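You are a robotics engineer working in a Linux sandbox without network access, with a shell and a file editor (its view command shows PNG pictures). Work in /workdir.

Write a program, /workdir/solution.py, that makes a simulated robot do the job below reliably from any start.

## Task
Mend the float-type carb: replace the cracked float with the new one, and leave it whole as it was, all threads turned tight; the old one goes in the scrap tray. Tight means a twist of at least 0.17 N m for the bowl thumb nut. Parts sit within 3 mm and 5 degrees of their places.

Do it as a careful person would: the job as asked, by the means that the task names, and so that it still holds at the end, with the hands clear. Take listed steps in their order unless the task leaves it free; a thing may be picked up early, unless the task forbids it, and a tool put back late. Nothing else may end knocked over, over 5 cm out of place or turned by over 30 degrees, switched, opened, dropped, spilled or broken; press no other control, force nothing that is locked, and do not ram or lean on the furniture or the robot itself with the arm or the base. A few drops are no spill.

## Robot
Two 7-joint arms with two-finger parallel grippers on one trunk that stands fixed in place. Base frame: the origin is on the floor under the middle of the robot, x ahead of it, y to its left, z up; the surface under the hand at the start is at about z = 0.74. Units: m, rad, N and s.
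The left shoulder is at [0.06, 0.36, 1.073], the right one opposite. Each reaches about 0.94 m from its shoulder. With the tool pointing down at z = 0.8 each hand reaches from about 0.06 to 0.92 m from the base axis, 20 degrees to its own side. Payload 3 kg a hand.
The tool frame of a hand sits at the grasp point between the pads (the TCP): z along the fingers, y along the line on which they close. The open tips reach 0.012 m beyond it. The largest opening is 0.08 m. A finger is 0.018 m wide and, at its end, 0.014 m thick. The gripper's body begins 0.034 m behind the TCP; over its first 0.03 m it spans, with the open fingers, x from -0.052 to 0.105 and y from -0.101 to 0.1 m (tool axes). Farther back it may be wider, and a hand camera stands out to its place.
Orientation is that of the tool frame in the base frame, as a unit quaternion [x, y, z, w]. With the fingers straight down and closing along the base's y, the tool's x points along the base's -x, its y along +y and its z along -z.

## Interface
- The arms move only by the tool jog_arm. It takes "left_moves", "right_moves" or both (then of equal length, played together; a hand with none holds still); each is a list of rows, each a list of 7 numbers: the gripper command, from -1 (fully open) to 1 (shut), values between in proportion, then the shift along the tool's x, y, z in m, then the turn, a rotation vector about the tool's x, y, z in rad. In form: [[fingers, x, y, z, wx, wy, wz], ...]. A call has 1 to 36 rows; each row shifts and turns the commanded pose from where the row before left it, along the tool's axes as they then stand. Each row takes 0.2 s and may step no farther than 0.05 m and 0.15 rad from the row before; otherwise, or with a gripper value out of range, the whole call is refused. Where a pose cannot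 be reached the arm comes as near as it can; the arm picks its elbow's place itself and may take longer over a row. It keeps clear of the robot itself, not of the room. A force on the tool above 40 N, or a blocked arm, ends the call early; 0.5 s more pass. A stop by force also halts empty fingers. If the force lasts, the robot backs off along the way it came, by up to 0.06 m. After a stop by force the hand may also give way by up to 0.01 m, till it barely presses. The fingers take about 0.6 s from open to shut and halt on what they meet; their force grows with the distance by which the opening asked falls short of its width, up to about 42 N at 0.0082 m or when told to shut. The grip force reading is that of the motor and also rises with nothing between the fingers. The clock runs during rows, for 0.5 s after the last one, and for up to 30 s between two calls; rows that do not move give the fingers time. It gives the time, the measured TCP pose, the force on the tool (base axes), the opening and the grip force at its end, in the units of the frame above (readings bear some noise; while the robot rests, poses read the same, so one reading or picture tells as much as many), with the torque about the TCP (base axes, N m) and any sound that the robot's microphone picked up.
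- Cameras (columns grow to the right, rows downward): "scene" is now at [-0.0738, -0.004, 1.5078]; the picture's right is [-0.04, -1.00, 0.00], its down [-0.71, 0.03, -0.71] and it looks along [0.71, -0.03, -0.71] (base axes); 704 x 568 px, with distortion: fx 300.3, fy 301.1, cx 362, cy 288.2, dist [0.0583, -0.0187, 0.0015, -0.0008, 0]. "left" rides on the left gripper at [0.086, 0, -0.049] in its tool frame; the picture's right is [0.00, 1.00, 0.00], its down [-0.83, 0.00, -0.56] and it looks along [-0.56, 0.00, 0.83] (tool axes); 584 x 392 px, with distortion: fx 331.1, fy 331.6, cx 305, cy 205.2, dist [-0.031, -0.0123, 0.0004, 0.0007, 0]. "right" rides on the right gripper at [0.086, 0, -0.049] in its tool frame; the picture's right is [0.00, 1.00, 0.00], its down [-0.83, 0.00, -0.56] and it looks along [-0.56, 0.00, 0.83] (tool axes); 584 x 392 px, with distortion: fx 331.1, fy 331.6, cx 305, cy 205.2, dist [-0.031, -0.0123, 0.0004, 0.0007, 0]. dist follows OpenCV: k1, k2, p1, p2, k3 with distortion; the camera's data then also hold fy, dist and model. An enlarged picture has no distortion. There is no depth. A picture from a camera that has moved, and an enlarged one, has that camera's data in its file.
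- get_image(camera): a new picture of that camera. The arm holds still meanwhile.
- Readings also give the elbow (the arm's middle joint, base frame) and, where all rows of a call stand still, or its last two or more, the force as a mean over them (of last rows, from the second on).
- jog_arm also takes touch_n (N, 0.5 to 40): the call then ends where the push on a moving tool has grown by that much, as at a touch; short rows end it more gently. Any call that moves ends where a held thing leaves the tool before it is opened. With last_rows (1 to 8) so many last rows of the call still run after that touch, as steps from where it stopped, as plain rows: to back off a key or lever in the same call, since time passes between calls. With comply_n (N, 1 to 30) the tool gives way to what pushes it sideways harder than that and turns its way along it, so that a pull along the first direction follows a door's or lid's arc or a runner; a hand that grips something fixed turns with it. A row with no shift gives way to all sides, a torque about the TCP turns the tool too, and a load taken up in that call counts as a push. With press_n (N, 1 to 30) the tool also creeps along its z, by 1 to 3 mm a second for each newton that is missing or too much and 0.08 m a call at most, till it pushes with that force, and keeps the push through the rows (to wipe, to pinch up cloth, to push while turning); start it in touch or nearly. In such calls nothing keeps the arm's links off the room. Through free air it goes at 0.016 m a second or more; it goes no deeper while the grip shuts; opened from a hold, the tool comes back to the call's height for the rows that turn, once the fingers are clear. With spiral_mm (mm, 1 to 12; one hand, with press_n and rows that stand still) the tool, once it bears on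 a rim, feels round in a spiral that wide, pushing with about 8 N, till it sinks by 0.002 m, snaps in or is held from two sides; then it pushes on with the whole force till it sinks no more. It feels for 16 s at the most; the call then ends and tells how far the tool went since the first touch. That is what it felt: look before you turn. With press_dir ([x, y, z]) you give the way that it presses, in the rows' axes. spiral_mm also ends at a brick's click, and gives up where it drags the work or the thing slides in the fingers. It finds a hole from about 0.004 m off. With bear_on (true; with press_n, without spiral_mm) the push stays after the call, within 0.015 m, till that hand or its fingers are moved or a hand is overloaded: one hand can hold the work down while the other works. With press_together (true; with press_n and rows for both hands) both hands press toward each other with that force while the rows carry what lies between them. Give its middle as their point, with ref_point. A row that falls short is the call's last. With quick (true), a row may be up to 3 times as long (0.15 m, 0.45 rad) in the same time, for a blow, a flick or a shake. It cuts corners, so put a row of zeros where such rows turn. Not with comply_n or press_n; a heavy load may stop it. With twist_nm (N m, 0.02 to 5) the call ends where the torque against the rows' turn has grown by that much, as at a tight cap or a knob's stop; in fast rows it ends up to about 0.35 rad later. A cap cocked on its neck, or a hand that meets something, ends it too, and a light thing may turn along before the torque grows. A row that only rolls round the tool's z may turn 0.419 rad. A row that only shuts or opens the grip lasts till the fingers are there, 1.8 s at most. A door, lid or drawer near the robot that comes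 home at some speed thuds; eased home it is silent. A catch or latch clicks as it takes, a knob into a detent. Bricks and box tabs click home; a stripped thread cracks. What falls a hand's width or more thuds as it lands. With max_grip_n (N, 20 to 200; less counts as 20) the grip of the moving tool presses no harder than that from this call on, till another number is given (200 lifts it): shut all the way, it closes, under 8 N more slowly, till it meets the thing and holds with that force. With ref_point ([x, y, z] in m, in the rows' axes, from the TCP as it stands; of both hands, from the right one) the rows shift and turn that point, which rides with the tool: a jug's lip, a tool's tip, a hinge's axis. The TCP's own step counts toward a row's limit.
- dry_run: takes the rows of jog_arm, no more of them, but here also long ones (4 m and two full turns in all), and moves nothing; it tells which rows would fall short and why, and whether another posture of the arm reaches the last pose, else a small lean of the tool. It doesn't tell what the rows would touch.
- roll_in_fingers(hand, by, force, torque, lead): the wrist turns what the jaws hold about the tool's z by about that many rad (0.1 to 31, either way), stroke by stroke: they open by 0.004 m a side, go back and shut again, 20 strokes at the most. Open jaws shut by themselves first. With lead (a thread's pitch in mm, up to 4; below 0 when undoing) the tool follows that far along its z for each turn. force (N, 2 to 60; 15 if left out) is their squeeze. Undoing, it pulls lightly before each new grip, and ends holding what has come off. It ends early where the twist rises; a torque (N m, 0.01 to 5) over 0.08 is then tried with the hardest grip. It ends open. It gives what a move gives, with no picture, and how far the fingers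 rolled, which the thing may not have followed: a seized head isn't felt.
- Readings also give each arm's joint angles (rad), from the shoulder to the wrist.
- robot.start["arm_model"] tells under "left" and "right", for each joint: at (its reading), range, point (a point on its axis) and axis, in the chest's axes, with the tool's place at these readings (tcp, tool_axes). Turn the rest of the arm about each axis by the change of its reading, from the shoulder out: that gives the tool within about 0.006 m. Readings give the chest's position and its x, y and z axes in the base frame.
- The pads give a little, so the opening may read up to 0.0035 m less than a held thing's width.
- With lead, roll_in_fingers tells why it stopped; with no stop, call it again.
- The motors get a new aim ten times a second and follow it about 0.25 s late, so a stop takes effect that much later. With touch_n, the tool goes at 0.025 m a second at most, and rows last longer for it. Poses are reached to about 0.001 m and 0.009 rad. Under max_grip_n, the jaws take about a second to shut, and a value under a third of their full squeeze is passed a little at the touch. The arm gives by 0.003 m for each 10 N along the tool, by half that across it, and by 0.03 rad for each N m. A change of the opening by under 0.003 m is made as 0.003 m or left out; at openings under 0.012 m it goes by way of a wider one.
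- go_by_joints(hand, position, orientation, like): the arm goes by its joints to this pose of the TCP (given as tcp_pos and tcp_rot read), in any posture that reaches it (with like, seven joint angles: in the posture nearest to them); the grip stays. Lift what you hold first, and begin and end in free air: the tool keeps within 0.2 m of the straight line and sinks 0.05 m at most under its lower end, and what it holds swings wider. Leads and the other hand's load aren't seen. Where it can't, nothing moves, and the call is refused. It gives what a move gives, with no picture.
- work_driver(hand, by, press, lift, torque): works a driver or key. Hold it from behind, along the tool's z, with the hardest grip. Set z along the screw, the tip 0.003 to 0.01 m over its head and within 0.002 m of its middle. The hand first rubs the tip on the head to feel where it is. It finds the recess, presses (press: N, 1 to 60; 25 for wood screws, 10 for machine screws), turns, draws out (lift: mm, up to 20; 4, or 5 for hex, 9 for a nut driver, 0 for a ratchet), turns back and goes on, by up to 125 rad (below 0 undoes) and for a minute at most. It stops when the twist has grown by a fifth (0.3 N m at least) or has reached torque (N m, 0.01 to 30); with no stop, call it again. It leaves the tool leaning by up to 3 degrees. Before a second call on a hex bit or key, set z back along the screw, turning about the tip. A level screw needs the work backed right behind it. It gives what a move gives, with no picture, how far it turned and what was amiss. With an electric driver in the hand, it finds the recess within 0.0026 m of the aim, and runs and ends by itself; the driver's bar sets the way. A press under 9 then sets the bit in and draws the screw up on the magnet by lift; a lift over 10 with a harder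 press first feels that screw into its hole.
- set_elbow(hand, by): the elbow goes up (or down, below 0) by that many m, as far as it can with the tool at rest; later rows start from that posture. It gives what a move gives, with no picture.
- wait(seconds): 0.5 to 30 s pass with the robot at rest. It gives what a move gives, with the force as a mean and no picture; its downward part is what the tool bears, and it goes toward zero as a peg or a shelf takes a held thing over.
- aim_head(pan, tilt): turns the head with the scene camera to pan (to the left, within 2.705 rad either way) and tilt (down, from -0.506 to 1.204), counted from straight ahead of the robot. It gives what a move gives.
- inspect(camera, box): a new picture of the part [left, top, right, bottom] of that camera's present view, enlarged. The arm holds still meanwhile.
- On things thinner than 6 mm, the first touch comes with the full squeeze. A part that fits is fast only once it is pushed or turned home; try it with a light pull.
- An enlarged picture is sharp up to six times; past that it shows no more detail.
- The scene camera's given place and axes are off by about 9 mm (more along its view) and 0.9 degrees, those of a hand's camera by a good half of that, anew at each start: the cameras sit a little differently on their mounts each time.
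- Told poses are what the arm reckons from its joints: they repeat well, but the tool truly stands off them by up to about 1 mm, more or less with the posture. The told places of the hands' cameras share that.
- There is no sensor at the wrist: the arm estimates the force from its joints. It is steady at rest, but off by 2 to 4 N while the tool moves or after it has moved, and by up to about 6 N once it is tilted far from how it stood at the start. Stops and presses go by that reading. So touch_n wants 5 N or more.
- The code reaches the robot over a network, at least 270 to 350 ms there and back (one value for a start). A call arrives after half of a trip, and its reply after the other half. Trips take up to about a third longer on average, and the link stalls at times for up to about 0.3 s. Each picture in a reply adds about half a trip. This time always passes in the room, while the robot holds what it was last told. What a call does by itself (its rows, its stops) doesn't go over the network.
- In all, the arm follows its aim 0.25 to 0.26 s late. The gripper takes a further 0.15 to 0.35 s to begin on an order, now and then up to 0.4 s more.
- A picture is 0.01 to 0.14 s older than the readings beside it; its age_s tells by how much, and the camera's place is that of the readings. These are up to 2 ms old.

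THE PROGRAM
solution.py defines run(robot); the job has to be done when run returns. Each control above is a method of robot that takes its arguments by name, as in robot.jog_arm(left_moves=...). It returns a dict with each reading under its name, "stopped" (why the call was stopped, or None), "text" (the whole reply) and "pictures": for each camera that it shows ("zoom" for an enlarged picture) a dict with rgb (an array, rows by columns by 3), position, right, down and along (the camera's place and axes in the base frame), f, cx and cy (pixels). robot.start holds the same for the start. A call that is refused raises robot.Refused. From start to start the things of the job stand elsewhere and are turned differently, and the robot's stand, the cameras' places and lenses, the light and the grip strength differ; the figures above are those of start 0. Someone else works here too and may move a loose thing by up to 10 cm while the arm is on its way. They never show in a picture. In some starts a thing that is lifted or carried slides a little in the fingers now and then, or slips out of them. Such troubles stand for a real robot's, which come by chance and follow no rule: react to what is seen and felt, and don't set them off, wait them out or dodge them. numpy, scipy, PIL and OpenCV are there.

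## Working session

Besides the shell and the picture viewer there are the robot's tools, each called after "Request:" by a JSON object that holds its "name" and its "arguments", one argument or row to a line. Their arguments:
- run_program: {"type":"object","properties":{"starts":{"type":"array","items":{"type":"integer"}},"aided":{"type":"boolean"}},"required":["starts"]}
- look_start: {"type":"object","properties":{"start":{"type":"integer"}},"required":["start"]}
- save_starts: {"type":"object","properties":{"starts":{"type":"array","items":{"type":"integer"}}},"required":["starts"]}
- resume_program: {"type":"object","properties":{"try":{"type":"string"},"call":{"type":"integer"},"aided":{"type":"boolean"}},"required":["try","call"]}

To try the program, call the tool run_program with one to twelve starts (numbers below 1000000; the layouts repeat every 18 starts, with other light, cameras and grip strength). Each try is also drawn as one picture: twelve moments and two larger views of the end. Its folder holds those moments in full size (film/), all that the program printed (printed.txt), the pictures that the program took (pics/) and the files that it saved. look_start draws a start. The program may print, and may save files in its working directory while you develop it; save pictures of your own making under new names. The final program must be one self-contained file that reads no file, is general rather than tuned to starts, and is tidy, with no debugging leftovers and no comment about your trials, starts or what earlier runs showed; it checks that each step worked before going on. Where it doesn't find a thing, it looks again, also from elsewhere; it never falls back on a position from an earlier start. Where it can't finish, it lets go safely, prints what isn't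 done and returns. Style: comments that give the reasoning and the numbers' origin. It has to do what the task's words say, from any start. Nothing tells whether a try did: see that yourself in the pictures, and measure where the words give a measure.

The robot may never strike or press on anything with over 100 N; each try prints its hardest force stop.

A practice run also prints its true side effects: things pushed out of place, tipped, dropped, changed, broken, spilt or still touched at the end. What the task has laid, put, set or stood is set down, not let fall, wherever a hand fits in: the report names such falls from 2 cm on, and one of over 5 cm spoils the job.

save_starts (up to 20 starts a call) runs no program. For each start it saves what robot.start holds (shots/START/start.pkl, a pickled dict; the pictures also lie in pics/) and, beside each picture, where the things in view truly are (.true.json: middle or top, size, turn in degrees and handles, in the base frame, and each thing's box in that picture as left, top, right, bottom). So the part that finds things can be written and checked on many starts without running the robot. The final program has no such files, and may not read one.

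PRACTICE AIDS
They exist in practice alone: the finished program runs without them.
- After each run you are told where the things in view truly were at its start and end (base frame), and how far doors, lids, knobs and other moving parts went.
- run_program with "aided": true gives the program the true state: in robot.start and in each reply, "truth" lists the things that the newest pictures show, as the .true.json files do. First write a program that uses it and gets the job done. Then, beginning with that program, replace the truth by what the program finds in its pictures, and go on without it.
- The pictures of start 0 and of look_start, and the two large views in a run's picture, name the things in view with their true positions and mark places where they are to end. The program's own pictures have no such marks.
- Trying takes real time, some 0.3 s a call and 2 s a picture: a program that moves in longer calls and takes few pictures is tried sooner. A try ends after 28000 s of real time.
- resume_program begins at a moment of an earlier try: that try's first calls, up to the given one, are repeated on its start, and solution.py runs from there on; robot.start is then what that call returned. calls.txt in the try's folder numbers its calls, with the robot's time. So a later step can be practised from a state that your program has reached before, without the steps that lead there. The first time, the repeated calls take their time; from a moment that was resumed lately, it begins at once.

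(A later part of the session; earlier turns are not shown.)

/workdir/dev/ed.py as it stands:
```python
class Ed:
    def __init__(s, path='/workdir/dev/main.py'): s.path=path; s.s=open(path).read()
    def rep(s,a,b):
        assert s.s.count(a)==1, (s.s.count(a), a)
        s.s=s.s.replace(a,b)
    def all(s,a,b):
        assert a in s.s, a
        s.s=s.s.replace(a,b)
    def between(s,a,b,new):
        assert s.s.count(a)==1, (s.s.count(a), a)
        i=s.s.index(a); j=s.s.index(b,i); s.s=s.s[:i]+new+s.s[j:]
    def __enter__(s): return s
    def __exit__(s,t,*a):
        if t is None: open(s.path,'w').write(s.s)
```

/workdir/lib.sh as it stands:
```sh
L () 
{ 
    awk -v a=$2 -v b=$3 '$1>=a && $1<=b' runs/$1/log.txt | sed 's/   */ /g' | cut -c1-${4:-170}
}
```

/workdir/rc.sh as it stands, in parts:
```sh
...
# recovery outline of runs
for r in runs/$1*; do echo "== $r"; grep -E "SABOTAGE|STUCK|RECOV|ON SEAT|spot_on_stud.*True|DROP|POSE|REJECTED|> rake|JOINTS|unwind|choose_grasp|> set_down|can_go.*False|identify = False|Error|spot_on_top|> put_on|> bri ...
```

```bash
cd /workdir; for s in 143 148 152 145 151; do echo "== $s"; awk '/> screw_on/{f=1} f' runs/039_start$s/log.txt | sed 's/   */ /g' | grep -E "twist_nm|tighten|roll|spot_on_stud|\. [lr] (8|9) |\|" | tail -n 12 | sed 's/ax[-0-9.,]* //; s/ j [-0-9. ]*/ /' | cut -c1-230; done
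```

```text
== 143
261 501.3 . r 12 {'twist_nm': 0.25} [ 0.7199 -0.0488 0.8589] y-1.01 F [-2.1, -2.5, -0.3] Tz 0.44 w 0.0235 STOP in row 12 (right hand): the torque grew by the amount asked; the commanded pose is
266 510.7 . r 13 {'twist_nm': 0.25} [ 0.7202 -0.0494 0.8595] y3.00 F [-0.7, -2.0, 1.4] Tz 0.1 w 0.0231 STOP in row 3 (right hand): the torque grew by the amount asked; the commanded pose is 
271 519.8 . r 12 {'twist_nm': 0.25} [ 0.7199 -0.0494 0.8589] y-1.00 F [-2.4, -1.9, 3.7] Tz 0.18 w 0.0235 
276 531.5 . r 12 {'twist_nm': 0.25} [ 0.7198 -0.0489 0.8575] y-1.00 F [-2.7, -0.4, 3.1] Tz 0.13 w 0.0235 
281 542.1 . r 12 {'twist_nm': 0.25} [ 0.72 -0.0493 0.8573] y-1.01 F [-1.0, -0.1, 1.1] Tz 0.27 w 0.0235 
286 553.3 . r 13 {'twist_nm': 0.25} [ 0.7199 -0.0491 0.8564] y-1.01 F [-3.9, -2.3, 5.3] Tz 0.25 w 0.0231 
291 562.8 . r 12 {'twist_nm': 0.25} [ 0.7204 -0.0494 0.8547] y2.74 F [-1.8, 1.4, 0.5] Tz 0.16 w 0.0231 STOP in row 4 (right hand): the torque grew by the amount asked; the commanded pose is 
295 567.1 < spot_on_stud thumb nut 0 = True TRUE [0.72, -0.05] z[0.841, 0.855] yaw79.0 tilt0 [0.1s]
295 567.1 > tighten 
300 577.1 . r 8 [ 0.7201 -0.0496 0.8548] y1.40 F [-0.9, -1.2, 3.0] Tz 0.2 w 0.0235 
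301 590.5 roll {'hand': 'right', 'by': 3.0, 'force': 42, 'torque': 0.22, 'lead': 1.0} {'stopped': 'the twist at the wrist rose to the torque asked for', 't': 590.5, 'fingers rolled': 0.384, 'strokes': 2}
305 596.8 < spot_on_stud thumb nut 0 = True TRUE [0.72, -0.05] z[0.84, 0.854] yaw-31.0 tilt0 [0.1s]
== 148
291 541.7 . r 12 {'twist_nm': 0.25} [0.6691 0. 0.8592] y-1.00 F [-0.7, 2.1, 1.1] Tz -0.05 w 0.0232 
296 553.1 . r 12 {'twist_nm': 0.25} [0.6692 0. 0.8583] y-1.00 F [0.1, -0.4, 1.0] Tz 0.05 w 0.0235 
301 563.7 . r 12 {'twist_nm': 0.25} [ 0.6694 -0. 0.8569] y-1.00 F [-2.1, 0.4, 1.3] Tz 0.0 w 0.0235 
306 574.5 . r 13 {'twist_nm': 0.25} [0.6693 0. 0.856 ] y-1.01 F [0.3, 6.0, -0.3] Tz -0.06 w 0.0232 
311 585.5 . r 12 {'twist_nm': 0.25} [ 0.6695 -0.0001 0.8548] y-1.01 F [-1.1, 2.1, 2.2] Tz -0.04 w 0.023 
316 596.0 . r 12 {'twist_nm': 0.25} [ 0.6695 -0.0007 0.8534] y-1.00 F [-0.4, 1.7, 2.2] Tz -0.05 w 0.023 
321 607.8 . r 12 {'twist_nm': 0.25} [0.6695 0.0001 0.8542] y-0.04 F [-0.8, 1.2, 1.6] Tz 0.06 w 0.023 STOP in row 11 (right hand): the torque grew by the amount asked; the commanded pose is
325 615.9 < spot_on_stud thumb nut 0 = True TRUE [0.67, 0.0] z[0.84, 0.854] yaw133.0 tilt0 [0.1s]
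325 615.9 > tighten 
330 625.8 . r 8 [0.6696 0.0003 0.8528] y1.41 F [1.4, 0.9, 1.2] Tz 0.12 w 0.0237 
331 637.9 roll {'hand': 'right', 'by': 3.0, 'force': 42, 'torque': 0.22, 'lead': 1.0} {'stopped': 'the twist at the wrist rose to the torque asked for', 't': 637.9, 'fingers rolled': 0.035, 'strokes': 2}
335 643.6 < spot_on_stud thumb nut 0 = True TRUE [0.67, 0.0] z[0.84, 0.854] yaw119.0 tilt0 [0.1s]
== 152
368 695.0 . r 13 {'twist_nm': 0.25} [ 0.6696 -0. 0.8564] y3.12 F [-0.3, -1.7, 0.2] Tz -0.29 w 0.0232 STOP in row 4 (right hand): the torque grew by the amount asked; the commanded pose is 
373 705.4 . r 13 {'twist_nm': 0.25} [ 0.6702 -0.0004 0.8552] y-1.01 F [3.5, 1.4, -0.3] Tz -0.24 w 0.023 
378 717.4 . r 13 {'twist_nm': 0.25} [0.6699 0. 0.8545] y0.15 F [-0.7, 0.7, 1.2] Tz -0.26 w 0.023 STOP in row 11 (right hand): the torque grew by the amount asked; the commanded pose is
382 725.3 < spot_on_stud thumb nut 0 = True TRUE [0.67, 0.0] z[0.841, 0.855] yaw-129.0 tilt0 [0.1s]
382 725.3 > tighten 
387 736.0 . r 8 [ 0.6698 -0.0001 0.8543] y1.40 F [1.5, 0.5, -0.4] Tz -0.57 w 0.0232 
388 753.9 roll {'hand': 'right', 'by': 3.0, 'force': 42, 'torque': 0.22, 'lead': 1.0} {'stopped': None, 't': 753.9, 'fingers rolled': 3.002, 'strokes': 3}
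392 761.2 < spot_on_stud thumb nut 0 = True TRUE [0.67, 0.0] z[0.84, 0.854] yaw-10.0 tilt0 [0.1s]
392 761.2 > tighten 
397 771.2 . r 8 [ 0.67 -0.0002 0.8545] y1.40 F [2.2, 0.5, 0.1] Tz -0.37 w 0.023 
398 783.6 roll {'hand': 'right', 'by': 3.0, 'force': 42, 'torque': 0.22, 'lead': 1.0} {'stopped': 'the twist at the wrist rose to the torque asked for', 't': 783.6, 'fingers rolled': 0.017, 'strokes': 2}
402 789.9 < spot_on_stud thumb nut 0 = True TRUE [0.67, 0.0] z[0.84, 0.854] yaw-29.0 tilt0 [0.1s]
== 145
263 501.6 . r 13 {'twist_nm': 0.25} [ 0.6703 -0.0004 0.8582] y-1.00 F [0.3, 4.3, 0.0] Tz 0.07 w 0.0234 
268 511.9 . r 12 {'twist_nm': 0.25} [ 0.67 -0.0005 0.8584] y1.79 F [1.4, -0.8, 1.2] Tz 0.12 w 0.0231 STOP in row 6 (right hand): the torque grew by the amount asked; the commanded pose is 
273 521.7 . r 13 {'twist_nm': 0.25} [ 0.67 -0. 0.8576] y-1.01 F [0.2, 4.5, 0.1] Tz 0.06 w 0.0234 
278 533.6 . r 13 {'twist_nm': 0.25} [ 0.67 -0. 0.8563] y-1.00 F [1.3, -1.3, 2.4] Tz 0.08 w 0.023 
283 544.0 . r 12 {'twist_nm': 0.25} [ 0.6707 -0.0007 0.8558] y-1.01 F [3.7, 0.2, 1.6] Tz 0.02 w 0.023 
288 555.1 . r 13 {'twist_nm': 0.25} [ 0.6701 -0.0003 0.8562] y-1.01 F [0.9, 4.4, 2.1] Tz 0.06 w 0.023 
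293 565.8 . r 13 {'twist_nm': 0.25} [ 0.67 -0.0002 0.8547] y1.67 F [0.7, -0.2, -0.6] Tz -0.05 w 0.023 STOP in row 8 (right hand): the torque grew by the amount asked; the commanded pose is 
297 571.6 < spot_on_stud thumb nut 0 = True TRUE [0.67, 0.0] z[0.84, 0.854] yaw-40.0 tilt0 [0.1s]
297 571.6 > tighten 
302 581.4 . r 8 [0.6703 0.0004 0.8549] y1.40 F [-0.2, 0.6, 3.4] Tz 0.21 w 0.0235 
303 594.6 roll {'hand': 'right', 'by': 3.0, 'force': 42, 'torque': 0.22, 'lead': 1.0} {'stopped': 'the twist at the wrist rose to the torque asked for', 't': 594.6, 'fingers rolled': 0.262, 'strokes': 2}
307 600.5 < spot_on_stud thumb nut 0 = True TRUE [0.67, 0.0] z[0.84, 0.854] yaw-41.0 tilt0 [0.1s]
== 151
258 473.6 . r 13 {'twist_nm': 0.25} [ 0.6701 -0.0502 0.8593] y-1.01 F [-0.6, 1.4, 0.4] Tz 0.03 w 0.0233 
263 486.8 . r 13 {'twist_nm': 0.25} [ 0.6703 -0.0507 0.8584] y-1.01 F [2.4, 2.4, 0.1] Tz -0.09 w 0.0229 
268 498.2 . r 12 {'twist_nm': 0.25} [ 0.67 -0.0501 0.8576] y-1.00 F [2.2, -0.7, -0.6] Tz 0.05 w 0.0229 
273 508.9 . r 12 {'twist_nm': 0.25} [ 0.6703 -0.0503 0.8569] y-1.00 F [0.0, 0.9, 3.1] Tz -0.07 w 0.023 
278 519.5 . r 13 {'twist_nm': 0.25} [ 0.6698 -0.0499 0.8563] y-1.01 F [-6.0, -0.1, 3.7] Tz 0.01 w 0.0232 
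283 532.2 . r 13 {'twist_nm': 0.25} [ 0.6705 -0.0508 0.8553] y-1.01 F [3.6, 2.8, -0.1] Tz 0.02 w 0.0234 
288 542.6 . r 12 {'twist_nm': 0.25} [ 0.6705 -0.0504 0.8555] y0.15 F [1.0, 2.4, 0.0] Tz 0.12 w 0.023 STOP in row 10 (right hand): the torque grew by the amount asked; the commanded pose is
292 550.4 < spot_on_stud thumb nut 0 = True TRUE [0.67, -0.05] z[0.84, 0.854] yaw-32.0 tilt0 [0.1s]
292 550.4 > tighten 
297 560.0 . r 8 [ 0.6701 -0.0502 0.8535] y1.41 F [1.3, 0.8, -0.1] Tz 0.41 w 0.0232 
298 571.9 roll {'hand': 'right', 'by': 3.0, 'force': 42, 'torque': 0.22, 'lead': 1.0} {'stopped': 'the twist at the wrist rose to the torque asked for', 't': 571.9, 'fingers rolled': 0.017, 'strokes': 2}
302 578.1 < spot_on_stud thumb nut 0 = True TRUE [0.67, -0.05] z[0.84, 0.854] yaw-50.0 tilt0 [0.1s]
```

```bash
cd /workdir; for s in 144 148; do echo == $s; grep -E "new float" runs/039_start$s/log.txt | grep -E "notch|choose|put_on|set_down|spot_on_stud" | sed 's/   */ /g' | cut -c1-200; grep -E "feel_for_key" runs/039_start$s/log.txt| sed 's/   */ /g'; done
```

```text
== 144
156 268.8 < notch_direction v35 new float [0.7476 0.0329 0.741 ] = 3.342 TRUE [0.747, 0.033] z[0.74, 0.759] yaw102.0 tilt0 [0.1s]
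160 272.5 < choose_grasp new float True = (right,0.1745,0) TRUE [0.747, 0.033] z[0.74, 0.759] yaw102.0 tilt0 [0.4s]
162 274.7 < notch_direction v38 new float [0.7474 0.0328 0.741 ] = 3.351 TRUE [0.747, 0.033] z[0.74, 0.759] yaw102.0 tilt0 [0.1s]
167 286.1 > put_on new float
194 339.8 > set_down new float [ 0.5082 -0.038 0.741 ] -0 0
206 358.6 < notch_direction v44 new float [ 0.5099 -0.0378 0.741 ] = 3.674 TRUE [0.509, -0.038] z[0.74, 0.759] yaw120.0 tilt0 [0.1s]
206 358.6 < choose_grasp new float True = (right,0.1745,0) TRUE [0.509, -0.038] z[0.74, 0.759] yaw120.0 tilt0 [0.1s]
208 360.9 < notch_direction v45 new float [ 0.51 -0.0379 0.741 ] = 3.674 TRUE [0.509, -0.038] z[0.74, 0.759] yaw120.0 tilt0 [0.1s]
213 372.1 > put_on new float
226 399.1 < notch_direction v47 new float [0.6705 0.0501 0.8027] = 0 TRUE [0.67, 0.05] z[0.802, 0.821] yaw-90.0 tilt0 [0.1s]
226 399.1 < spot_on_stud new float 0 = True TRUE [0.67, 0.05] z[0.802, 0.821] yaw-90.0 tilt0 [0.2s]
174 304.8 > feel_for_key 0.8331
189 330.9 > feel_for_key 0.8331
190 332.7 > feel_for_key 0.8331
== 148
151 270.6 < notch_direction v30 new float [0.7475 0.0955 0.7399] = 1.082 TRUE [0.748, 0.095] z[0.74, 0.759] yaw-28.0 tilt0 [0.1s]
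155 274.3 < choose_grasp new float True = (left,0.1745,0) TRUE [0.748, 0.095] z[0.74, 0.759] yaw-28.0 tilt0 [0.4s]
178 309.4 < notch_direction v42 new float [0.7484 0.0936 0.7399] = 1.082 TRUE [0.748, 0.095] z[0.74, 0.759] yaw-28.0 tilt0 [0.1s]
186 324.6 > set_down new float [ 0.5395 -0.0801 0.7399] 0 0
195 341.5 < notch_direction v46 new float [ 0.5398 -0.0818 0.7399] = 0.8901 TRUE [0.539, -0.081] z[0.74, 0.759] yaw-39.0 tilt0 [0.1s]
195 341.5 < choose_grasp new float True = (right,1.396,0) TRUE [0.539, -0.081] z[0.74, 0.759] yaw-39.0 tilt0 [0.1s]
199 351.1 < notch_direction v47 new float [ 0.5393 -0.0804 0.7399] = 0.8901 TRUE [0.539, -0.081] z[0.74, 0.759] yaw-39.0 tilt0 [0.1s]
204 363.1 > put_on new float
219 394.1 < notch_direction v49 new float [0.6693 0. 0.8019] = 6.266 TRUE [0.67, 0.0] z[0.802, 0.821] yaw-91.0 tilt0 [0.1s]
219 394.1 < spot_on_stud new float 0 = True TRUE [0.67, 0.0] z[0.802, 0.821] yaw-91.0 tilt0 [0.2s]
212 380.9 > feel_for_key 0.8316
```

```bash
cd /workdir; . ./lib.sh; L 039_start148 325 338 200; tail -3 runs/039_start148/calls.txt; L 039_start152 392 403 170; L 039_start151 292 303 170; ls dev/e*.py | head -20; sed -n 1,40p dev/e13.py
```

```text
325 615.9 < spot_on_stud thumb nut 0 = True TRUE [0.67, 0.0] z[0.84, 0.854] yaw133.0 tilt0 [0.1s]
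325 615.9 > tighten 
326 618.0 . r 4 [0.6683 0.0005 0.9006] y2.59 ax0.002,-0.009 F [0.1, 1.0, -0.2] Tz 0.01 w 0.037 j 0.2 0.7 0.5 
327 620.7 . r 2 {'touch_n': 8} [ 0.6695 -0.0002 0.8551] y2.61 ax0.001,-0.011 F [-0.7, 0.2, 1.3] Tz 0.03 w 0.037 j 0.2 0.8 0.5 
328 621.7 . r 1 [0.6703 0.0001 0.8524] y2.61 ax0.001,-0.002 F [-0.1, -0.2, 1.2] Tz 0.03 w 0.037 j 0.2 0.8 0.5 
329 623.3 . r 2 {'max_grip_n': 42} [ 0.6701 -0.0002 0.8526] y2.61 ax0.001,-0.002 F [-1.8, -1.8, 1.7] Tz 0.01 w 0.023 j 0.2 0.8 0.5 
330 625.8 . r 8 [0.6696 0.0003 0.8528] y1.41 ax0.003,-0.003 F [1.4, 0.9, 1.2] Tz 0.12 w 0.0237 j 0.3 0.8 0.2 
331 637.9 roll {'hand': 'right', 'by': 3.0, 'force': 42, 'torque': 0.22, 'lead': 1.0} {'stopped': 'the twist at the wrist rose to the torque asked for', 't': 637.9, 'fingers rolled': 0.035, 'strokes':
332 639.2 . r 2 [0.6697 0.0003 0.8528] y1.30 ax-0.002,-0.001 F [-0.4, 1.1, 1.2] Tz -0.13 w 0.0343 j 0.3 0.8 0.2 
332 639.2 > find thumb nut
333 640.4 . r 2 [0.6691 0.0002 0.8991] y1.41 ax-0.002,-0.001 F [-0.3, 0.2, -0.3] Tz -0.08 w 0.0343 j 0.3 0.7 0.3 
334 643.6 . r 12 [0.6694 0.0007 0.901 ] y3.14 ax0.004,-0.004 F [0.8, -0.4, 0.6] Tz 0.1 w 0.0343 j 0.1 0.8 0.6 
335 643.6 < spot_on_stud thumb nut 0 = True TRUE [0.67, 0.0] z[0.84, 0.854] yaw119.0 tilt0 [0.1s]
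335 643.6 > withdraw 
336 645.8 . r 2 [0.6696 0.0006 0.9011] y3.14 ax0.004,-0.004 F [1.1, -0.2, 1.0] Tz 0.11 w 0.0421 j 0.1 0.8 0.6 
337 647.2 . r 3 [ 0.6704 -0.0006 0.9998] y3.14 ax0.004,-0.004 F [0.2, 0.7, 1.1] Tz -0.13 w 0.0421 j 0.1 0.6 0.6 
338 652.5 . r 22 [ 0.4214 -0.4605 1.0794] y-0.00 ax-0.004,0.006 F [-0.1, 2.1, -0.3] Tz -0.01 w 0.0421 j -0.6 -0.6 0.3 
336 645.8 s jog_arm
337 647.2 s jog_arm
338 652.5 s jog_arm
392 761.2 < spot_on_stud thumb nut 0 = True TRUE [0.67, 0.0] z[0.84, 0.854] yaw-10.0 tilt0 [0.1s]
392 761.2 > tighten 
393 763.4 . r 4 [ 0.67 -0.0007 0.9004] y2.59 ax-0.003,-0.003 F [-0.5, 0.0, 0.6] Tz -0.4 w 0.0372 j 0.1 0.7 0.5 
394 766.0 . r 2 {'touch_n': 8} [0.6697 0.0001 0.8567] y2.61 ax-0.001,-0.004 F [0.5, -0.6, 0.0] Tz -0.53 w 0.0372 j 0.2 0.8 0.5 
395 767.1 . r 1 [0.67 0. 0.8543] y2.61 ax-0.001,-0.004 F [0.6, -0.7, 0.0] Tz -0.57 w 0.0372 j 0.2 0.8 0.5 
396 768.7 . r 2 {'max_grip_n': 42} [ 0.6699 -0.0001 0.8544] y2.61 ax-0.001,-0.004 F [-1.4, -2.3, 1.0] Tz -0.56 w 0.023 j 0.2 0.8 0.5 
397 771.2 . r 8 [ 0.67 -0.0002 0.8545] y1.40 ax-0.000,-0.003 F [2.2, 0.5, 0.1] Tz -0.37 w 0.023 j 0.3 0.8 0.3 
398 783.6 roll {'hand': 'right', 'by': 3.0, 'force': 42, 'torque': 0.22, 'lead': 1.0} {'stopped': 'the twist at the wrist rose to the torque asked for', 't': 783.6, 'fing
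399 785.4 . r 2 [0.6701 0.0002 0.8546] y1.30 ax-0.006,-0.002 F [0.5, -0.6, 0.2] Tz -0.24 w 0.033 j 0.3 0.8 0.2 
399 785.4 > find thumb nut
400 786.6 . r 2 [0.6696 0.0005 0.9002] y1.40 ax-0.003,-0.003 F [1.2, -1.1, -0.8] Tz -0.33 w 0.033 j 0.3 0.7 0.3 
401 789.9 . r 12 [ 0.6699 -0.0005 0.9006] y-3.14 ax0.004,-0.004 F [0.7, -0.5, 1.2] Tz -0.28 w 0.033 j 0.1 0.8 0.6 
402 789.9 < spot_on_stud thumb nut 0 = True TRUE [0.67, 0.0] z[0.84, 0.854] yaw-29.0 tilt0 [0.1s]
402 789.9 > withdraw 
403 792.1 . r 2 [ 0.6698 -0.0002 0.9006] y3.14 ax0.002,-0.002 F [0.8, -0.6, 1.0] Tz -0.25 w 0.041 j 0.1 0.8 0.6 
292 550.4 < spot_on_stud thumb nut 0 = True TRUE [0.67, -0.05] z[0.84, 0.854] yaw-32.0 tilt0 [0.1s]
292 550.4 > tighten 
293 552.5 . r 4 [ 0.6695 -0.0499 0.9009] y2.59 ax0.002,0.001 F [1.2, 0.7, -0.3] Tz -0.04 w 0.037 j -0.0 0.7 0.6 
294 555.1 . r 2 {'touch_n': 8} [ 0.6689 -0.0501 0.8557] y2.60 ax0.002,0.001 F [-0.3, 1.0, 0.1] Tz -0.01 w 0.037 j 0.0 0.8 0.6 
295 556.0 . r 1 [ 0.67 -0.0501 0.8537] y2.60 ax0.002,0.001 F [-0.2, 0.4, -0.3] Tz 0.06 w 0.037 j 0.0 0.8 0.6 
296 557.6 . r 2 {'max_grip_n': 42} [ 0.6702 -0.0504 0.8538] y2.60 ax0.001,0.002 F [-1.3, -0.5, 0.4] Tz 0.1 w 0.0235 j 0.0 0.8 0.6 
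297 560.0 . r 8 [ 0.6701 -0.0502 0.8535] y1.41 ax0.002,0.007 F [1.3, 0.8, -0.1] Tz 0.41 w 0.0232 j 0.2 0.7 0.3 
298 571.9 roll {'hand': 'right', 'by': 3.0, 'force': 42, 'torque': 0.22, 'lead': 1.0} {'stopped': 'the twist at the wrist rose to the torque asked for', 't': 571.9, 'fing
299 573.7 . r 2 [ 0.6701 -0.0503 0.8536] y1.38 ax0.000,0.003 F [0.9, 0.8, 0.1] Tz -0.03 w 0.0332 j 0.2 0.7 0.3 
299 573.7 > find thumb nut
300 574.9 . r 2 [ 0.6698 -0.05 0.8999] y1.41 ax0.003,0.005 F [0.2, 0.7, -0.6] Tz 0.02 w 0.0332 j 0.2 0.6 0.4 
301 578.1 . r 12 [ 0.67 -0.0501 0.8999] y3.14 ax-0.008,-0.004 F [-0.6, 0.2, -0.2] Tz -0.01 w 0.0332 j -0.1 0.7 0.7 
302 578.1 < spot_on_stud thumb nut 0 = True TRUE [0.67, -0.05] z[0.84, 0.854] yaw-50.0 tilt0 [0.1s]
302 578.1 > withdraw 
303 580.0 . r 2 [ 0.6701 -0.0497 0.9005] y3.14 ax-0.008,-0.004 F [0.5, 0.2, 0.1] Tz 0.0 w 0.0413 j -0.1 0.7 0.7 
dev/e1.py
dev/e10.py
dev/e11.py
dev/e12.py
dev/e13.py
dev/e2.py
dev/e3.py
dev/e4.py
dev/e5.py
dev/e6.py
dev/e7.py
dev/e8.py
dev/e9.py
dev/ed.py
from ed import Ed
with Ed() as e:
    e.between("""    jaw = opening / 2
    boxes = (""","""def finger_depth""","""    jaw = opening / 2
    boxes = ((-0.009, 0.009, jaw + 0.015, TIP), (-0.012, 0.012, jaw + 0.027, -0.004),
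             (-0.028, 0.028, 0.102, -0.034), (-0.052, 0, 0.016, -0.043),
             (0.072, 0.108, 0.014, -0.048), (0, 0.108, 0.014, -0.066), (-0.05, 0.05, 0.05, -0.11))
    least = 1.0
    for x0, x1, half_y, front in boxes:
        gap = np.stack([np.maximum(x0 - x, x - x1), abs(y) - half_y, z - front])
        distance = np.linalg.norm(np.maximum(gap, 0), axis=0) + np.minimum(gap.max(0), 0)
        least = distance.min(initial=least)
    return least


""")
    e.rep("""        fixed = self.known_shapes(part)
        fixed = fixed[fixed[:, 2] > part.base[2] + 0.02]
""","")
    e.rep("""            if room < 0 and clearance(fixed, pos, rot, part.width + 0.014) < -0.003:
                continue
            cost = np.interp(room, [-0.02, 0, 0.004, 0.02], [40, 5, 0.8, 0]) + 0.02 * abs(yaw) + 3 * abs(axis[1])
""","""            if room < -0.001:
                continue
            cost = np.interp(room, [0, 0.004, 0.02], [5, 0.8, 0]) + 0.02 * abs(yaw) + 3 * abs(axis[1])
""")
    e.rep("""                return hand, yaw, tilt
        raise Stuck(f'the {part.name} is out of reach')
""","""                return hand, yaw, tilt
        return None

    def rake(self, part):
        \"\"\"Draws a part out of a tight spot on the bench, under the shut fingertips.\"\"\"
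        hand, points = self.hand, self.obstacles(part.base, part)
        shares = np.linspace(0, 1, 4)[:, None]
        top = part.middle + part.depth(-part.axis) * UP
        options = []
        for way in circle(0.03, 12):
            low = points[points[:, 2] < top[2] + 0.01]
            free = [apart(low, top + shift).min(initial=0.06) - part.radius for shift in shares[1:] * way]
```

```bash
cd /workdir; cat > dev/torq.py <<'EOF'
import numpy as np
def run(robot):
    h='right'
    def go(f,rows,**k): return robot.jog_arm(right_moves=[[f,*r] for r in rows],**k)
    Z=[0]*6
    def nut():
        r=robot.get_image(camera=h)
        return next((t['yaw'] for t in r.get('truth',[]) if t['name']=='bowl thumb nut'),None)
    z=robot.start['right_tcp_pos'][2]
    print('yaw0',nut())
    go(0.05,[[0,0,0,0,0,0.35]]*3)
    go(0.05,[[0,0,(z-0.8538)/3,0,0,0]]*3)
    def seq(f,step,n,pic):
        out=[]
        for i in range(n):
            r=go(f,[[0,0,0,0,0,step],Z,Z])
            out.append(f"{r['right_torque'][2]:.2f}"+(f"/{nut():.0f}" if pic and i%2 else ''))
        print('open' if f<1 else 'shut','cw' if step>0 else 'ccw',' '.join(out))
    seq(0.05,0.06,5,0); seq(0.05,-0.06,10,0); seq(0.05,0.06,5,0)
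    r=go(1,[Z,Z],max_grip_n=42); r=go(1,[Z]*3); print('grip',r['right_gripper_force'],r['right_gripper_width'],r['right_torque'][2])
    seq(1,0.06,6,1); seq(1,-0.06,20,1); seq(1,0.06,26,1)
EOF
cp dev/torq.py solution.py; grep -n "spot_on_stud thumb" runs/039_start143/log.txt | tail -1
```

```text
394:305  596.8   < spot_on_stud thumb nut 0 = True TRUE [0.72, -0.05] z[0.84, 0.854] yaw-31.0 tilt0 [0.1s]
```

Request:
{"name": "resume_program", "arguments": {
  "try": "039_start148",
  "call": 335,
  "aided": true
}}

```text
start 148: the program ran to its end; ended at 764 s after 103 calls; force stops 0; side effects: cb nut is still touched; picture: runs/040_start148/film.png
truly, at the start (base frame, m): new float middle [0.748, 0.095, 0.749], turned -28.0 degrees; float bowl middle [0.67, 0.0, 0.817], turned -90.0 degrees; fiber washer middle [0.67, 0.0, 0.838], turned -90.0 degrees; bowl thumb nut middle [0.67, 0.0, 0.847], turned -90.0 degrees; scrap tray top [0.658, -0.136, 0.744], turned -124.0 degrees; push rod middle [0.773, 0.271, 0.801], turned -90.0 degrees; push rod middle [0.774, 0.321, 0.801], turned -90.0 degrees; head nut middle [0.59, 0.33, 0.748], turned -90.0 degrees; rocker arm middle [0.685, 0.295, 0.746], turned -90.0 degrees; head nut middle [0.59, 0.38, 0.748], turned -90.0 degrees; washer peg middle [0.672, 0.202, 0.754], turned -106.0 degrees; rocker arm middle [0.685, 0.35, 0.746], turned -90.0 degrees; rocker nut middle [0.65, 0.415, 0.749], turned -90.0 degrees; push rod stand middle [0.775, 0.295, 0.758], turned -90.0 degrees; head nut middle [0.59, 0.43, 0.748], turned -90.0 degrees; blue valve spring middle [0.71, 0.415, 0.752], turned -90.0 degrees
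truly, at the end (base frame, m): new float middle [0.67, 0.0, 0.811], turned -91.0 degrees; float bowl middle [0.67, 0.0, 0.817], turned -90.0 degrees; fiber washer middle [0.67, -0.001, 0.838], turned -90.0 degrees; bowl thumb nut middle [0.67, 0.0, 0.847], turned 115.0 degrees; cracked float middle [0.657, -0.133, 0.753], turned 13.0 degrees; scrap tray top [0.658, -0.136, 0.744], turned -124.0 degrees; scrap tray middle [0.658, -0.136, 0.754], turned -124.0 degrees; washer peg middle [0.672, 0.202, 0.754], turned -106.0 degrees; carburetor leaflet middle [0.914, -0.035, 0.873], turned -88.0 degrees; push rod middle [0.773, 0.271, 0.801], turned -90.0 degrees; rocker arm middle [0.685, 0.295, 0.746], turned -90.0 degrees; push rod stand middle [0.775, 0.295, 0.758], turned -90.0 degrees; push rod middle [0.774, 0.321, 0.801], turned -90.0 degrees; head nut middle [0.59, 0.33, 0.748], turned -90.0 degrees; rocker arm middle [0.685, 0.35, 0.746], turned -90.0 degrees; head nut middle [0.59, 0.48, 0.748], turned -90.0 degrees
yaw0 119.0
open cw -0.11 -0.05 -0.02 -0.03 0.02
open ccw 0.01 0.02 0.05 0.04 -0.03 0.04 0.02 0.08 0.09 0.11
open cw 0.06 0.13 0.15 0.12 0.10
grip 36.2 0.0235 0.09
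shut cw 0.21 -0.03/119 -0.03 0.00/119 0.08 0.15/118
shut ccw -0.06 -0.17/119 -0.11 -0.11/126 -0.15 -0.14/133 0.02 -0.04/140 -0.10 -0.02/146 -0.03 0.03/153 0.03 0.02/160 0.07 0.02/167 0.01 0.05/174 0.04 0.06/-179
shut cw -0.03 0.00/174 -0.07 -0.09/167 -0.01 -0.07/160 -0.15 -0.04/154 0.01 -0.02/147 0.09 0.10/140 0.16 0.14/134 0.17 0.21/129 0.01 0.02/123 0.09 0.06/118 0.14 0.07/116 0.07 0.00/115 0.04 -0.02/115
```

Request:
{"name": "resume_program", "arguments": {
  "try": "039_start152",
  "call": 402,
  "aided": true
}}

```text
start 152: the program ran to its end; ended at 915 s after 103 calls; force stops 0; side effects: cb nut is still touched; picture: runs/041_start152/film.png
truly, at the start (base frame, m): new float middle [0.681, 0.205, 0.749], turned -74.0 degrees; float bowl middle [0.67, 0.0, 0.817], turned -90.0 degrees; fiber washer middle [0.67, 0.0, 0.838], turned -90.0 degrees; bowl thumb nut middle [0.67, 0.0, 0.847], turned -90.0 degrees; scrap tray top [0.671, -0.195, 0.744], turned -96.0 degrees; scrap tray middle [0.671, -0.195, 0.754], turned -96.0 degrees; head nut middle [0.59, 0.33, 0.748], turned -90.0 degrees; push rod middle [0.773, 0.271, 0.801], turned -90.0 degrees; head nut middle [0.59, 0.38, 0.748], turned -90.0 degrees; push rod middle [0.774, 0.321, 0.801], turned -90.0 degrees; rocker arm middle [0.685, 0.295, 0.746], turned -90.0 degrees; rocker arm middle [0.685, 0.35, 0.746], turned -90.0 degrees; head nut middle [0.59, 0.43, 0.748], turned -90.0 degrees; rocker nut middle [0.65, 0.415, 0.749], turned -90.0 degrees; washer peg middle [0.669, 0.091, 0.754], turned -103.0 degrees; push rod stand middle [0.775, 0.295, 0.758], turned -90.0 degrees
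truly, at the end (base frame, m): new float middle [0.67, 0.0, 0.811], turned -91.0 degrees; float bowl middle [0.67, 0.0, 0.817], turned 146.0 degrees; fiber washer middle [0.67, 0.0, 0.838], turned -74.0 degrees; bowl thumb nut middle [0.67, 0.0, 0.847], turned -30.0 degrees; cracked float middle [0.67, -0.193, 0.753], turned -49.0 degrees; scrap tray top [0.671, -0.195, 0.744], turned -96.0 degrees; washer peg middle [0.669, 0.091, 0.754], turned -103.0 degrees; carburetor leaflet middle [0.895, -0.019, 0.873], turned -88.0 degrees; scrap tray middle [0.671, -0.195, 0.754], turned -96.0 degrees; push rod middle [0.773, 0.271, 0.801], turned -90.0 degrees; rocker arm middle [0.685, 0.295, 0.746], turned -90.0 degrees; push rod stand middle [0.775, 0.295, 0.758], turned -90.0 degrees; push rod middle [0.774, 0.321, 0.801], turned -90.0 degrees; head nut middle [0.59, 0.33, 0.748], turned -90.0 degrees; rocker arm middle [0.685, 0.35, 0.746], turned -90.0 degrees; head nut middle [0.59, 0.48, 0.748], turned -90.0 degrees
yaw0 -29.0
open cw -0.37 -0.37 -0.35 -0.28 -0.40
open ccw -0.48 -0.41 -0.52 -0.41 -0.28 -0.33 -0.23 -0.17 -0.21 -0.18
open cw -0.14 -0.09 -0.13 -0.20 -0.18
grip 38.4 0.0235 -0.16
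shut cw -0.30 -0.25/-29 -0.23 -0.25/-29 -0.10 -0.25/-30
shut ccw -0.35 -0.52/-29 -0.48 -0.53/-25 -0.48 -0.41/-18 -0.41 -0.58/-11 -0.53 -0.51/-4 -0.41 -0.42/3 -0.46 -0.29/10 -0.20 -0.29/17 -0.28 -0.31/24 -0.36 -0.48/31
shut cw -0.39 -0.41/24 -0.40 -0.39/18 -0.34 -0.38/11 -0.43 -0.38/4 -0.34 -0.25/-3 -0.25 -0.28/-9 -0.24 -0.17/-15 -0.20 -0.16/-20 -0.26 -0.15/-26 -0.04 0.00/-29 0.04 -0.08/-29 -0.07 -0.25/-30 -0.32 -0.42/-30
```

Request:
{"name": "resume_program", "arguments": {
  "try": "039_start151",
  "call": 302,
  "aided": true
}}

```text
start 151: the program ran to its end; ended at 698 s after 103 calls; force stops 0; side effects: cb nut is still touched; picture: runs/042_start151/film.png
truly, at the start (base frame, m): new float middle [0.489, 0.056, 0.749], turned 130.0 degrees; float bowl middle [0.67, -0.05, 0.817], turned -90.0 degrees; fiber washer middle [0.67, -0.05, 0.838], turned -90.0 degrees; bowl thumb nut middle [0.67, -0.05, 0.847], turned -90.0 degrees; scrap tray top [0.628, -0.277, 0.744], turned -116.0 degrees; push rod middle [0.773, 0.221, 0.801], turned -90.0 degrees; push rod middle [0.774, 0.271, 0.801], turned -90.0 degrees; head nut middle [0.59, 0.28, 0.748], turned -90.0 degrees; rocker arm middle [0.685, 0.245, 0.746], turned -90.0 degrees; washer peg middle [0.691, 0.141, 0.754], turned -74.0 degrees; rocker arm middle [0.685, 0.3, 0.746], turned -90.0 degrees; head nut middle [0.59, 0.33, 0.748], turned -90.0 degrees; push rod stand middle [0.775, 0.245, 0.758], turned -90.0 degrees; rocker nut middle [0.65, 0.365, 0.749], turned -90.0 degrees; scrap tray middle [0.628, -0.277, 0.754], turned -116.0 degrees; head nut middle [0.59, 0.38, 0.748], turned -90.0 degrees
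truly, at the end (base frame, m): float bowl middle [0.67, -0.05, 0.817], turned -90.0 degrees; fiber washer middle [0.671, -0.05, 0.838], turned -90.0 degrees; bowl thumb nut middle [0.67, -0.05, 0.847], turned -50.0 degrees; cracked float middle [0.627, -0.275, 0.753], turned -73.0 degrees; scrap tray top [0.628, -0.277, 0.744], turned -116.0 degrees; washer peg middle [0.691, 0.141, 0.754], turned -74.0 degrees; scrap tray middle [0.628, -0.277, 0.754], turned -116.0 degrees; push rod middle [0.773, 0.221, 0.801], turned -90.0 degrees; carburetor leaflet middle [0.913, -0.228, 0.873], turned -88.0 degrees; rocker arm middle [0.685, 0.245, 0.746], turned -90.0 degrees; push rod stand middle [0.775, 0.245, 0.758], turned -90.0 degrees; push rod middle [0.774, 0.271, 0.801], turned -90.0 degrees; head nut middle [0.59, 0.28, 0.748], turned -90.0 degrees; rocker arm middle [0.685, 0.3, 0.746], turned -90.0 degrees; head nut middle [0.59, 0.43, 0.748], turned -90.0 degrees; head nut middle [0.59, 0.38, 0.748], turned -90.0 degrees
yaw0 -50.0
open cw 0.09 -0.04 -0.10 -0.03 -0.02
open ccw 0.01 0.04 -0.01 0.05 0.04 0.08 0.11 -0.01 0.00 -0.03
open cw -0.06 0.07 0.03 -0.07 0.10
grip 45.5 0.0231 -0.02
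shut cw 0.26 0.31/-50 0.32 0.36/-51 0.22 0.19/-52
shut ccw -0.06 -0.08/-51 0.01 -0.10/-51 -0.15 -0.30/-49 -0.16 -0.24/-43 -0.25 -0.20/-36 -0.19 -0.10/-29 -0.10 -0.01/-22 -0.02 -0.04/-14 -0.03 -0.01/-7 0.03 -0.01/0
shut cw -0.04 -0.03/-6 0.00 0.07/-12 0.05 0.01/-18 0.02 0.07/-25 0.06 0.19/-31 0.06 0.07/-37 0.16 0.18/-43 0.31 0.30/-48 0.08 -0.01/-49 -0.03 0.07/-49 0.06 0.11/-49 -0.01 0.19/-49 0.30 0.13/-50
```

Request:
{"name": "resume_program", "arguments": {
  "try": "039_start143",
  "call": 305,
  "aided": true
}}

```text
start 143: the program ran to its end; ended at 720 s after 103 calls; force stops 0; side effects: cb nut is still touched; picture: runs/043_start143/film.png
truly, at the start (base frame, m): new float middle [0.646, -0.01, 0.749], turned -156.0 degrees; float bowl middle [0.72, -0.05, 0.817], turned -90.0 degrees; fiber washer middle [0.72, -0.05, 0.838], turned -90.0 degrees; bowl thumb nut middle [0.72, -0.05, 0.847], turned -90.0 degrees; scrap tray top [0.762, -0.282, 0.744], turned -102.0 degrees; head nut middle [0.64, 0.28, 0.748], turned -90.0 degrees; head nut middle [0.64, 0.33, 0.748], turned -90.0 degrees; push rod middle [0.823, 0.221, 0.801], turned -90.0 degrees; rocker arm middle [0.735, 0.245, 0.746], turned -90.0 degrees; push rod middle [0.824, 0.271, 0.801], turned -90.0 degrees; rocker arm middle [0.735, 0.3, 0.746], turned -90.0 degrees; head nut middle [0.64, 0.38, 0.748], turned -90.0 degrees; rocker nut middle [0.7, 0.365, 0.749], turned -90.0 degrees; washer peg middle [0.743, 0.042, 0.754], turned -116.0 degrees; push rod stand middle [0.825, 0.245, 0.758], turned -90.0 degrees; blue valve spring middle [0.76, 0.365, 0.752], turned -90.0 degrees
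truly, at the end (base frame, m): new float middle [0.72, -0.05, 0.811], turned -90.0 degrees; float bowl middle [0.719, -0.051, 0.817], turned -90.0 degrees; fiber washer middle [0.72, -0.05, 0.838], turned -90.0 degrees; bowl thumb nut middle [0.72, -0.05, 0.847], turned -41.0 degrees; cracked float middle [0.761, -0.279, 0.753], turned -147.0 degrees; scrap tray top [0.762, -0.282, 0.744], turned -102.0 degrees; washer peg middle [0.743, 0.042, 0.754], turned -116.0 degrees; carburetor leaflet middle [0.947, -0.118, 0.873], turned -92.0 degrees; scrap tray middle [0.762, -0.282, 0.754], turned -102.0 degrees; push rod middle [0.823, 0.221, 0.801], turned -90.0 degrees; rocker arm middle [0.735, 0.245, 0.746], turned -90.0 degrees; push rod stand middle [0.825, 0.245, 0.758], turned -90.0 degrees; push rod middle [0.824, 0.271, 0.801], turned -90.0 degrees; head nut middle [0.64, 0.28, 0.748], turned -90.0 degrees; rocker arm middle [0.735, 0.3, 0.746], turned -90.0 degrees; head nut middle [0.64, 0.43, 0.748], turned -90.0 degrees
yaw0 -31.0
open cw 0.10 0.09 0.20 -0.01 0.04
open ccw 0.17 -0.08 0.18 0.25 0.16 -0.07 0.12 0.23 0.23 0.09
open cw 0.06 0.13 0.10 -0.04 0.14
grip 33.4 0.0235 0.12
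shut cw 0.35 0.18/-31 0.41 0.17/-31 0.47 0.40/-34
shut ccw 0.02 -0.09/-30 0.02 0.02/-23 0.34 0.08/-17 0.13 0.01/-10 0.30 0.24/-3 0.13 0.20/4 -0.03 0.24/11 0.07 0.13/18 0.15 0.34/25 0.35 -0.02/32
shut cw 0.19 0.18/25 0.19 0.16/18 0.17 0.09/12 0.28 0.27/4 0.17 0.14/-2 0.12 0.10/-9 0.18 0.39/-16 0.37 0.37/-22 0.34 0.33/-29 0.46 0.29/-34 0.53 0.43/-39 0.40 0.14/-40 0.42 0.38/-41
```

```bash
cd /workdir; . ./lib.sh; L 039_start144 163 196 175 | sed 's/ j [-0-9. ]*/ /' | grep -v "bare_room"; echo; L 039_start148 204 217 175 | sed 's/ j [-0-9. ]*/ /'
```

```text
163 280.7 . r 3 {'touch_n': 8} [0.7476 0.0326 0.7847] y0.18 ax-0.003,-0.006 F [-1.1, 1.6, -0.1] Tz 0.0 w 0.0527 
164 280.7 < locate v39 new float (([0.7474 0.0328 0.741 ],[0. 0. 1.])) 0.012 (0.003,0.003,1e-05) = S([0.7472 0.0329 0.741 ] ax=[-0. -0. 1.] e=0.82 c=1.00) TRUE [0.747, 0.033] 
165 282.8 . r 1 {'touch_n': 8} [0.7478 0.0325 0.7641] y0.18 ax-0.003,-0.006 F [-0.3, 1.8, 0.6] Tz 0.03 w 0.0527 
166 283.8 . r 1 [0.7479 0.0326 0.7609] y0.18 ax-0.003,-0.006 F [-0.5, 1.7, 0.3] Tz 0.06 w 0.0527 
167 286.1 . r 2 {'max_grip_n': 42} [0.7479 0.0326 0.7611] y0.18 ax-0.004,-0.004 F [-0.6, 1.6, 0.0] Tz 0.05 w 0.0386 
167 286.1 < take = True 
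167 286.1 > put_on new float
168 287.7 . r 4 [0.7481 0.0326 0.9011] y0.18 ax-0.003,-0.006 F [-1.1, 0.4, -0.9] Tz 0.02 w 0.0386 
169 292.7 . r 21 [0.5701 0.0504 0.9008] y3.11 ax0.006,0.006 F [-0.7, 1.2, -0.4] Tz -0.08 w 0.0384 
170 293.7 . r 1 [0.5696 0.051 0.8839] y3.11 ax0.004,0.006 F [-0.9, 1.1, 0.1] Tz -0.04 w 0.0384 
171 295.1 . r 3 [0.6697 0.0492 0.8847] y3.11 ax0.006,0.008 F [-0.6, 1.2, -0.8] Tz 0.0 w 0.038 
172 296.3 . r 1 {'touch_n': 8} [0.6696 0.051 0.8737] y3.11 ax0.004,-0.002 F [-0.5, 0.4, 0.3] Tz 0.01 w 0.038 
173 297.5 . r 2 [0.6698 0.0498 0.8741] y3.11 ax0.004,-0.000 F [-1.2, 0.6, 0.0] Tz -0.06 w 0.038 
174 304.8 . r 36 {'touch_n': 8} [0.6697 0.0493 0.8408] y3.11 ax0.004,-0.002 F [-1.2, 1.1, 0.6] Tz -0.04 w 0.038 STOP in row 32 (right hand): the force on the too
174 304.8 > feel_for_key 0.8331
175 306.4 . r 4 {'press_n': 6} [0.6696 0.0492 0.8406] y-3.09 ax0.008,-0.006 F [-5.3, -2.4, 6.6] Tz -0.53 w 0.0382 
176 308.2 . r 5 {'press_n': 6} [0.6702 0.0494 0.8407] y-2.98 ax0.010,0.001 F [-2.7, -0.5, 6.1] Tz -0.69 w 0.0384 
177 309.9 . r 5 {'press_n': 6} [0.6701 0.0502 0.8415] y-2.85 ax0.008,0.003 F [-3.0, -0.6, 5.6] Tz 0.07 w 0.0384 
178 311.5 . r 4 {'press_n': 6} [0.67 0.0503 0.8414] y-2.77 ax0.010,0.002 F [-2.7, -1.5, 5.8] Tz -0.02 w 0.0384 
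179 313.3 . r 5 {'press_n': 6} [0.6701 0.0504 0.8415] y-2.87 ax0.005,0.005 F [-3.2, 0.2, 4.9] Tz -0.04 w 0.0384 
180 315.1 . r 5 {'press_n': 6} [0.67 0.0506 0.8413] y-2.98 ax0.012,0.001 F [-2.6, 0.0, 5.3] Tz -0.08 w 0.0384 
181 316.8 . r 4 {'press_n': 6} [0.6703 0.05 0.8392] y-3.07 ax0.008,0.004 F [-2.2, 0.2, 3.5] Tz -0.2 w 0.0384 
182 318.4 . r 4 {'press_n': 6} [0.6701 0.0497 0.8372] y3.11 ax0.008,0.006 F [-0.3, 1.2, 2.9] Tz -0.1 w 0.0384 
183 320.1 . r 5 {'press_n': 6} [0.6708 0.0506 0.8367] y3.02 ax0.010,0.005 F [-0.5, 1.0, 6.3] Tz 0.13 w 0.0382 
184 322.0 . r 5 {'press_n': 6} [0.6707 0.0509 0.8365] y2.91 ax0.005,0.009 F [1.4, 1.9, 6.4] Tz 0.33 w 0.038 
185 323.6 . r 4 {'press_n': 6} [0.6706 0.051 0.8361] y2.83 ax0.003,0.006 F [-0.1, 2.6, 5.6] Tz 0.77 w 0.0382 
186 325.4 . r 5 {'press_n': 6} [0.67 0.0509 0.8349] y2.70 ax0.012,0.006 F [-2.2, 1.1, 5.1] Tz 0.42 w 0.038 
187 327.0 . r 4 {'press_n': 6} [0.6707 0.051 0.8341] y2.61 ax0.005,0.003 F [-1.1, 1.6, 3.5] Tz 0.33 w 0.0382 
188 328.9 . r 5 {'press_n': 6} [0.6705 0.0512 0.833 ] y2.52 ax0.009,0.003 F [-1.9, 0.9, 6.6] Tz 0.65 w 0.038 
189 330.9 . r 12 {'touch_n': 8} [0.6705 0.0508 0.8321] y2.52 ax0.009,0.003 F [1.0, 3.4, -0.2] Tz 0.51 w 0.038 STOP in row 6 (right hand): the force on the tool c
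189 330.9 > feel_for_key 0.8331
190 332.7 . r 11 {'touch_n': 8} [0.6705 0.0508 0.8319] y2.52 ax0.003,0.001 F [0.6, 4.0, -0.7] Tz 0.49 w 0.0382 STOP in row 5 (right hand): the force on the tool 
190 332.7 > feel_for_key 0.8331
191 334.2 . r 2 {'touch_n': 15} [0.6702 0.0506 0.8334] y2.52 ax0.002,-0.001 F [-0.1, 2.6, 1.9] Tz 0.29 w 0.0382 STOP in row 1 (right hand): the force on the tool
191 334.2 > park new float
192 335.4 . r 2 [0.6699 0.0496 0.8995] y2.50 ax0.000,0.000 F [-0.8, 1.1, -1.3] Tz -0.08 w 0.0382 
193 339.8 . r 18 [0.5203 0.0502 0.902 ] y0.01 ax0.000,-0.004 F [0.1, 0.6, -0.4] Tz -0.08 w 0.0382 
194 339.8 > set_down new float [ 0.5082 -0.038 0.741 ] -0 0
195 341.7 . r 3 [ 0.5077 -0.0385 0.9006] y0.01 ax0.002,-0.004 F [-0.8, 2.0, 0.2] Tz 0.02 w 0.0382 
196 347.7 . r 4 {'touch_n': 8} [ 0.5091 -0.0375 0.7689] y-0.00 ax0.002,-0.004 F [-0.4, 0.0, 1.4] Tz -0.05 w 0.0382 

204 363.1 . r 2 {'max_grip_n': 42} [ 0.5388 -0.0804 0.7596] y1.39 ax0.001,-0.007 F [0.4, 0.6, 1.2] Tz -0.05 w 0.0389 
204 363.1 < take = True 
204 363.1 > put_on new float
205 364.7 . r 4 [ 0.5395 -0.0814 0.9003] y1.39 ax-0.002,-0.007 F [-0.1, 2.0, -0.6] Tz -0.07 w 0.0389 
206 366.9 . r 7 [0.5694 0.0003 0.9002] y0.50 ax-0.003,0.003 F [0.6, 1.2, -0.1] Tz 0.01 w 0.0389 
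207 367.9 . r 1 [ 0.5694 -0.0007 0.8819] y0.51 ax-0.003,0.003 F [-0.1, 1.5, 2.8] Tz 0.06 w 0.0389 
208 369.4 . r 3 [0.6693 0.0001 0.8837] y0.51 ax-0.003,0.003 F [-0.6, 0.0, 0.6] Tz -0.06 w 0.0389 
209 370.7 . r 1 {'touch_n': 8} [0.6697 0.0002 0.8725] y0.50 ax-0.003,0.003 F [0.8, 1.2, 1.8] Tz 0.04 w 0.0386 
210 371.9 . r 2 [0.67 0.0003 0.8727] y0.50 ax-0.001,0.004 F [0.1, 0.6, 0.7] Tz 0.05 w 0.0386 
211 373.1 . r 2 [ 0.6693 -0.0001 0.8725] y0.50 ax-0.001,0.004 F [1.4, 0.7, -0.4] Tz 0.01 w 0.0386 
212 380.9 . r 36 {'touch_n': 8} [0.6688 0.0003 0.8355] y0.50 ax-0.001,0.004 F [-0.7, 1.6, 2.8] Tz 0.04 w 0.0386 STOP in row 35 (right hand): the force on the to
212 380.9 > feel_for_key 0.8316
213 382.5 . r 4 {'press_n': 6} [ 0.6697 -0.0006 0.8353] y0.60 ax0.003,0.005 F [0.0, 0.9, 6.4] Tz -0.09 w 0.0386 
214 384.1 . r 4 {'press_n': 6} [ 0.6686 -0.0004 0.8287] y0.70 ax0.001,0.003 F [0.4, 2.6, 0.4] Tz -0.01 w 0.0386 
215 387.1 . r 10 {'touch_n': 8} [0.669 0.0001 0.8218] y0.70 ax0.001,0.003 F [-0.3, 1.2, 1.7] Tz 0.02 w 0.0386 STOP in row 10 (right hand): the force on the tool 
216 388.5 . r 2 [0.669 0.0001 0.8218] y0.70 ax0.001,0.003 F [-0.4, 1.1, 1.8] Tz 0.02 w 0.0485 
216 388.5 > find new float
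217 389.9 . r 2 [0.6687 0. 0.9001] y0.70 ax0.002,0.001 F [-1.4, 0.6, 0.8] Tz -0.12 w 0.0485 
```

```bash
cd /workdir; for s in 143 148 152; do awk '/> take_off thumb nut/{f=1} f' runs/039_start$s/log.txt | grep -m1 "max_grip_n" | sed 's/   */ /g' | cut -c1-120; done; cat > dev/torq2.py <<'EOF'
import numpy as np
def run(robot):
    h='right'
    def go(f,rows,**k): return robot.jog_arm(right_moves=[[f,*r] for r in rows],**k)
    Z=[0]*6
    def nut():
        r=robot.get_image(camera=h)
        return next((t['yaw'] for t in r.get('truth',[]) if t['name']=='bowl thumb nut'),None)
    print('yaw0',nut(), robot.start['right_gripper_force'])
    if robot.start['right_gripper_width']>0.03:
        for s in (-1,1,1,1):
            r=go(1,[[0,0,0,0,0,s*0.025]]*4,press_n=6,twist_nm=0.3); print(r['stopped'],r['right_torque'],r['right_tcp_pos'])
        return
    go(0.1,[Z,Z]); go(0.1,[[0,0,0,0,0,-0.4]]*8)
    for k in range(3):
        go(1,[Z,Z],max_grip_n=42); r=go(1,[[0,0,0,0,0,0.15]]*8); print('after slip',nut(),r['right_torque'][2]); go(0.1,[Z,Z]); go(0.1,[[0,0,0,0,0,-0.33]]*3)
EOF
cp dev/torq2.py solution.py
```

```text
 43 63.9 . r 2 {'max_grip_n': 42} [ 0.7204 -0.0497 0.8553] y-1.00 ax-0.003,-0.005 F [-2.8, -2.0, 1.8] Tz 0.3 w 0.0235 j 
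 43 65.6 . r 2 {'max_grip_n': 42} [ 0.6694 -0.0003 0.8541] y-1.00 ax0.002,-0.001 F [0.1, 1.5, 1.8] Tz 0.02 w 0.0235 j 0.
 43 68.6 . r 2 {'max_grip_n': 42} [ 0.67 -0.0004 0.8538] y-1.00 ax-0.003,-0.001 F [1.8, 1.6, 0.1] Tz -0.15 w 0.0235 j 0.
```

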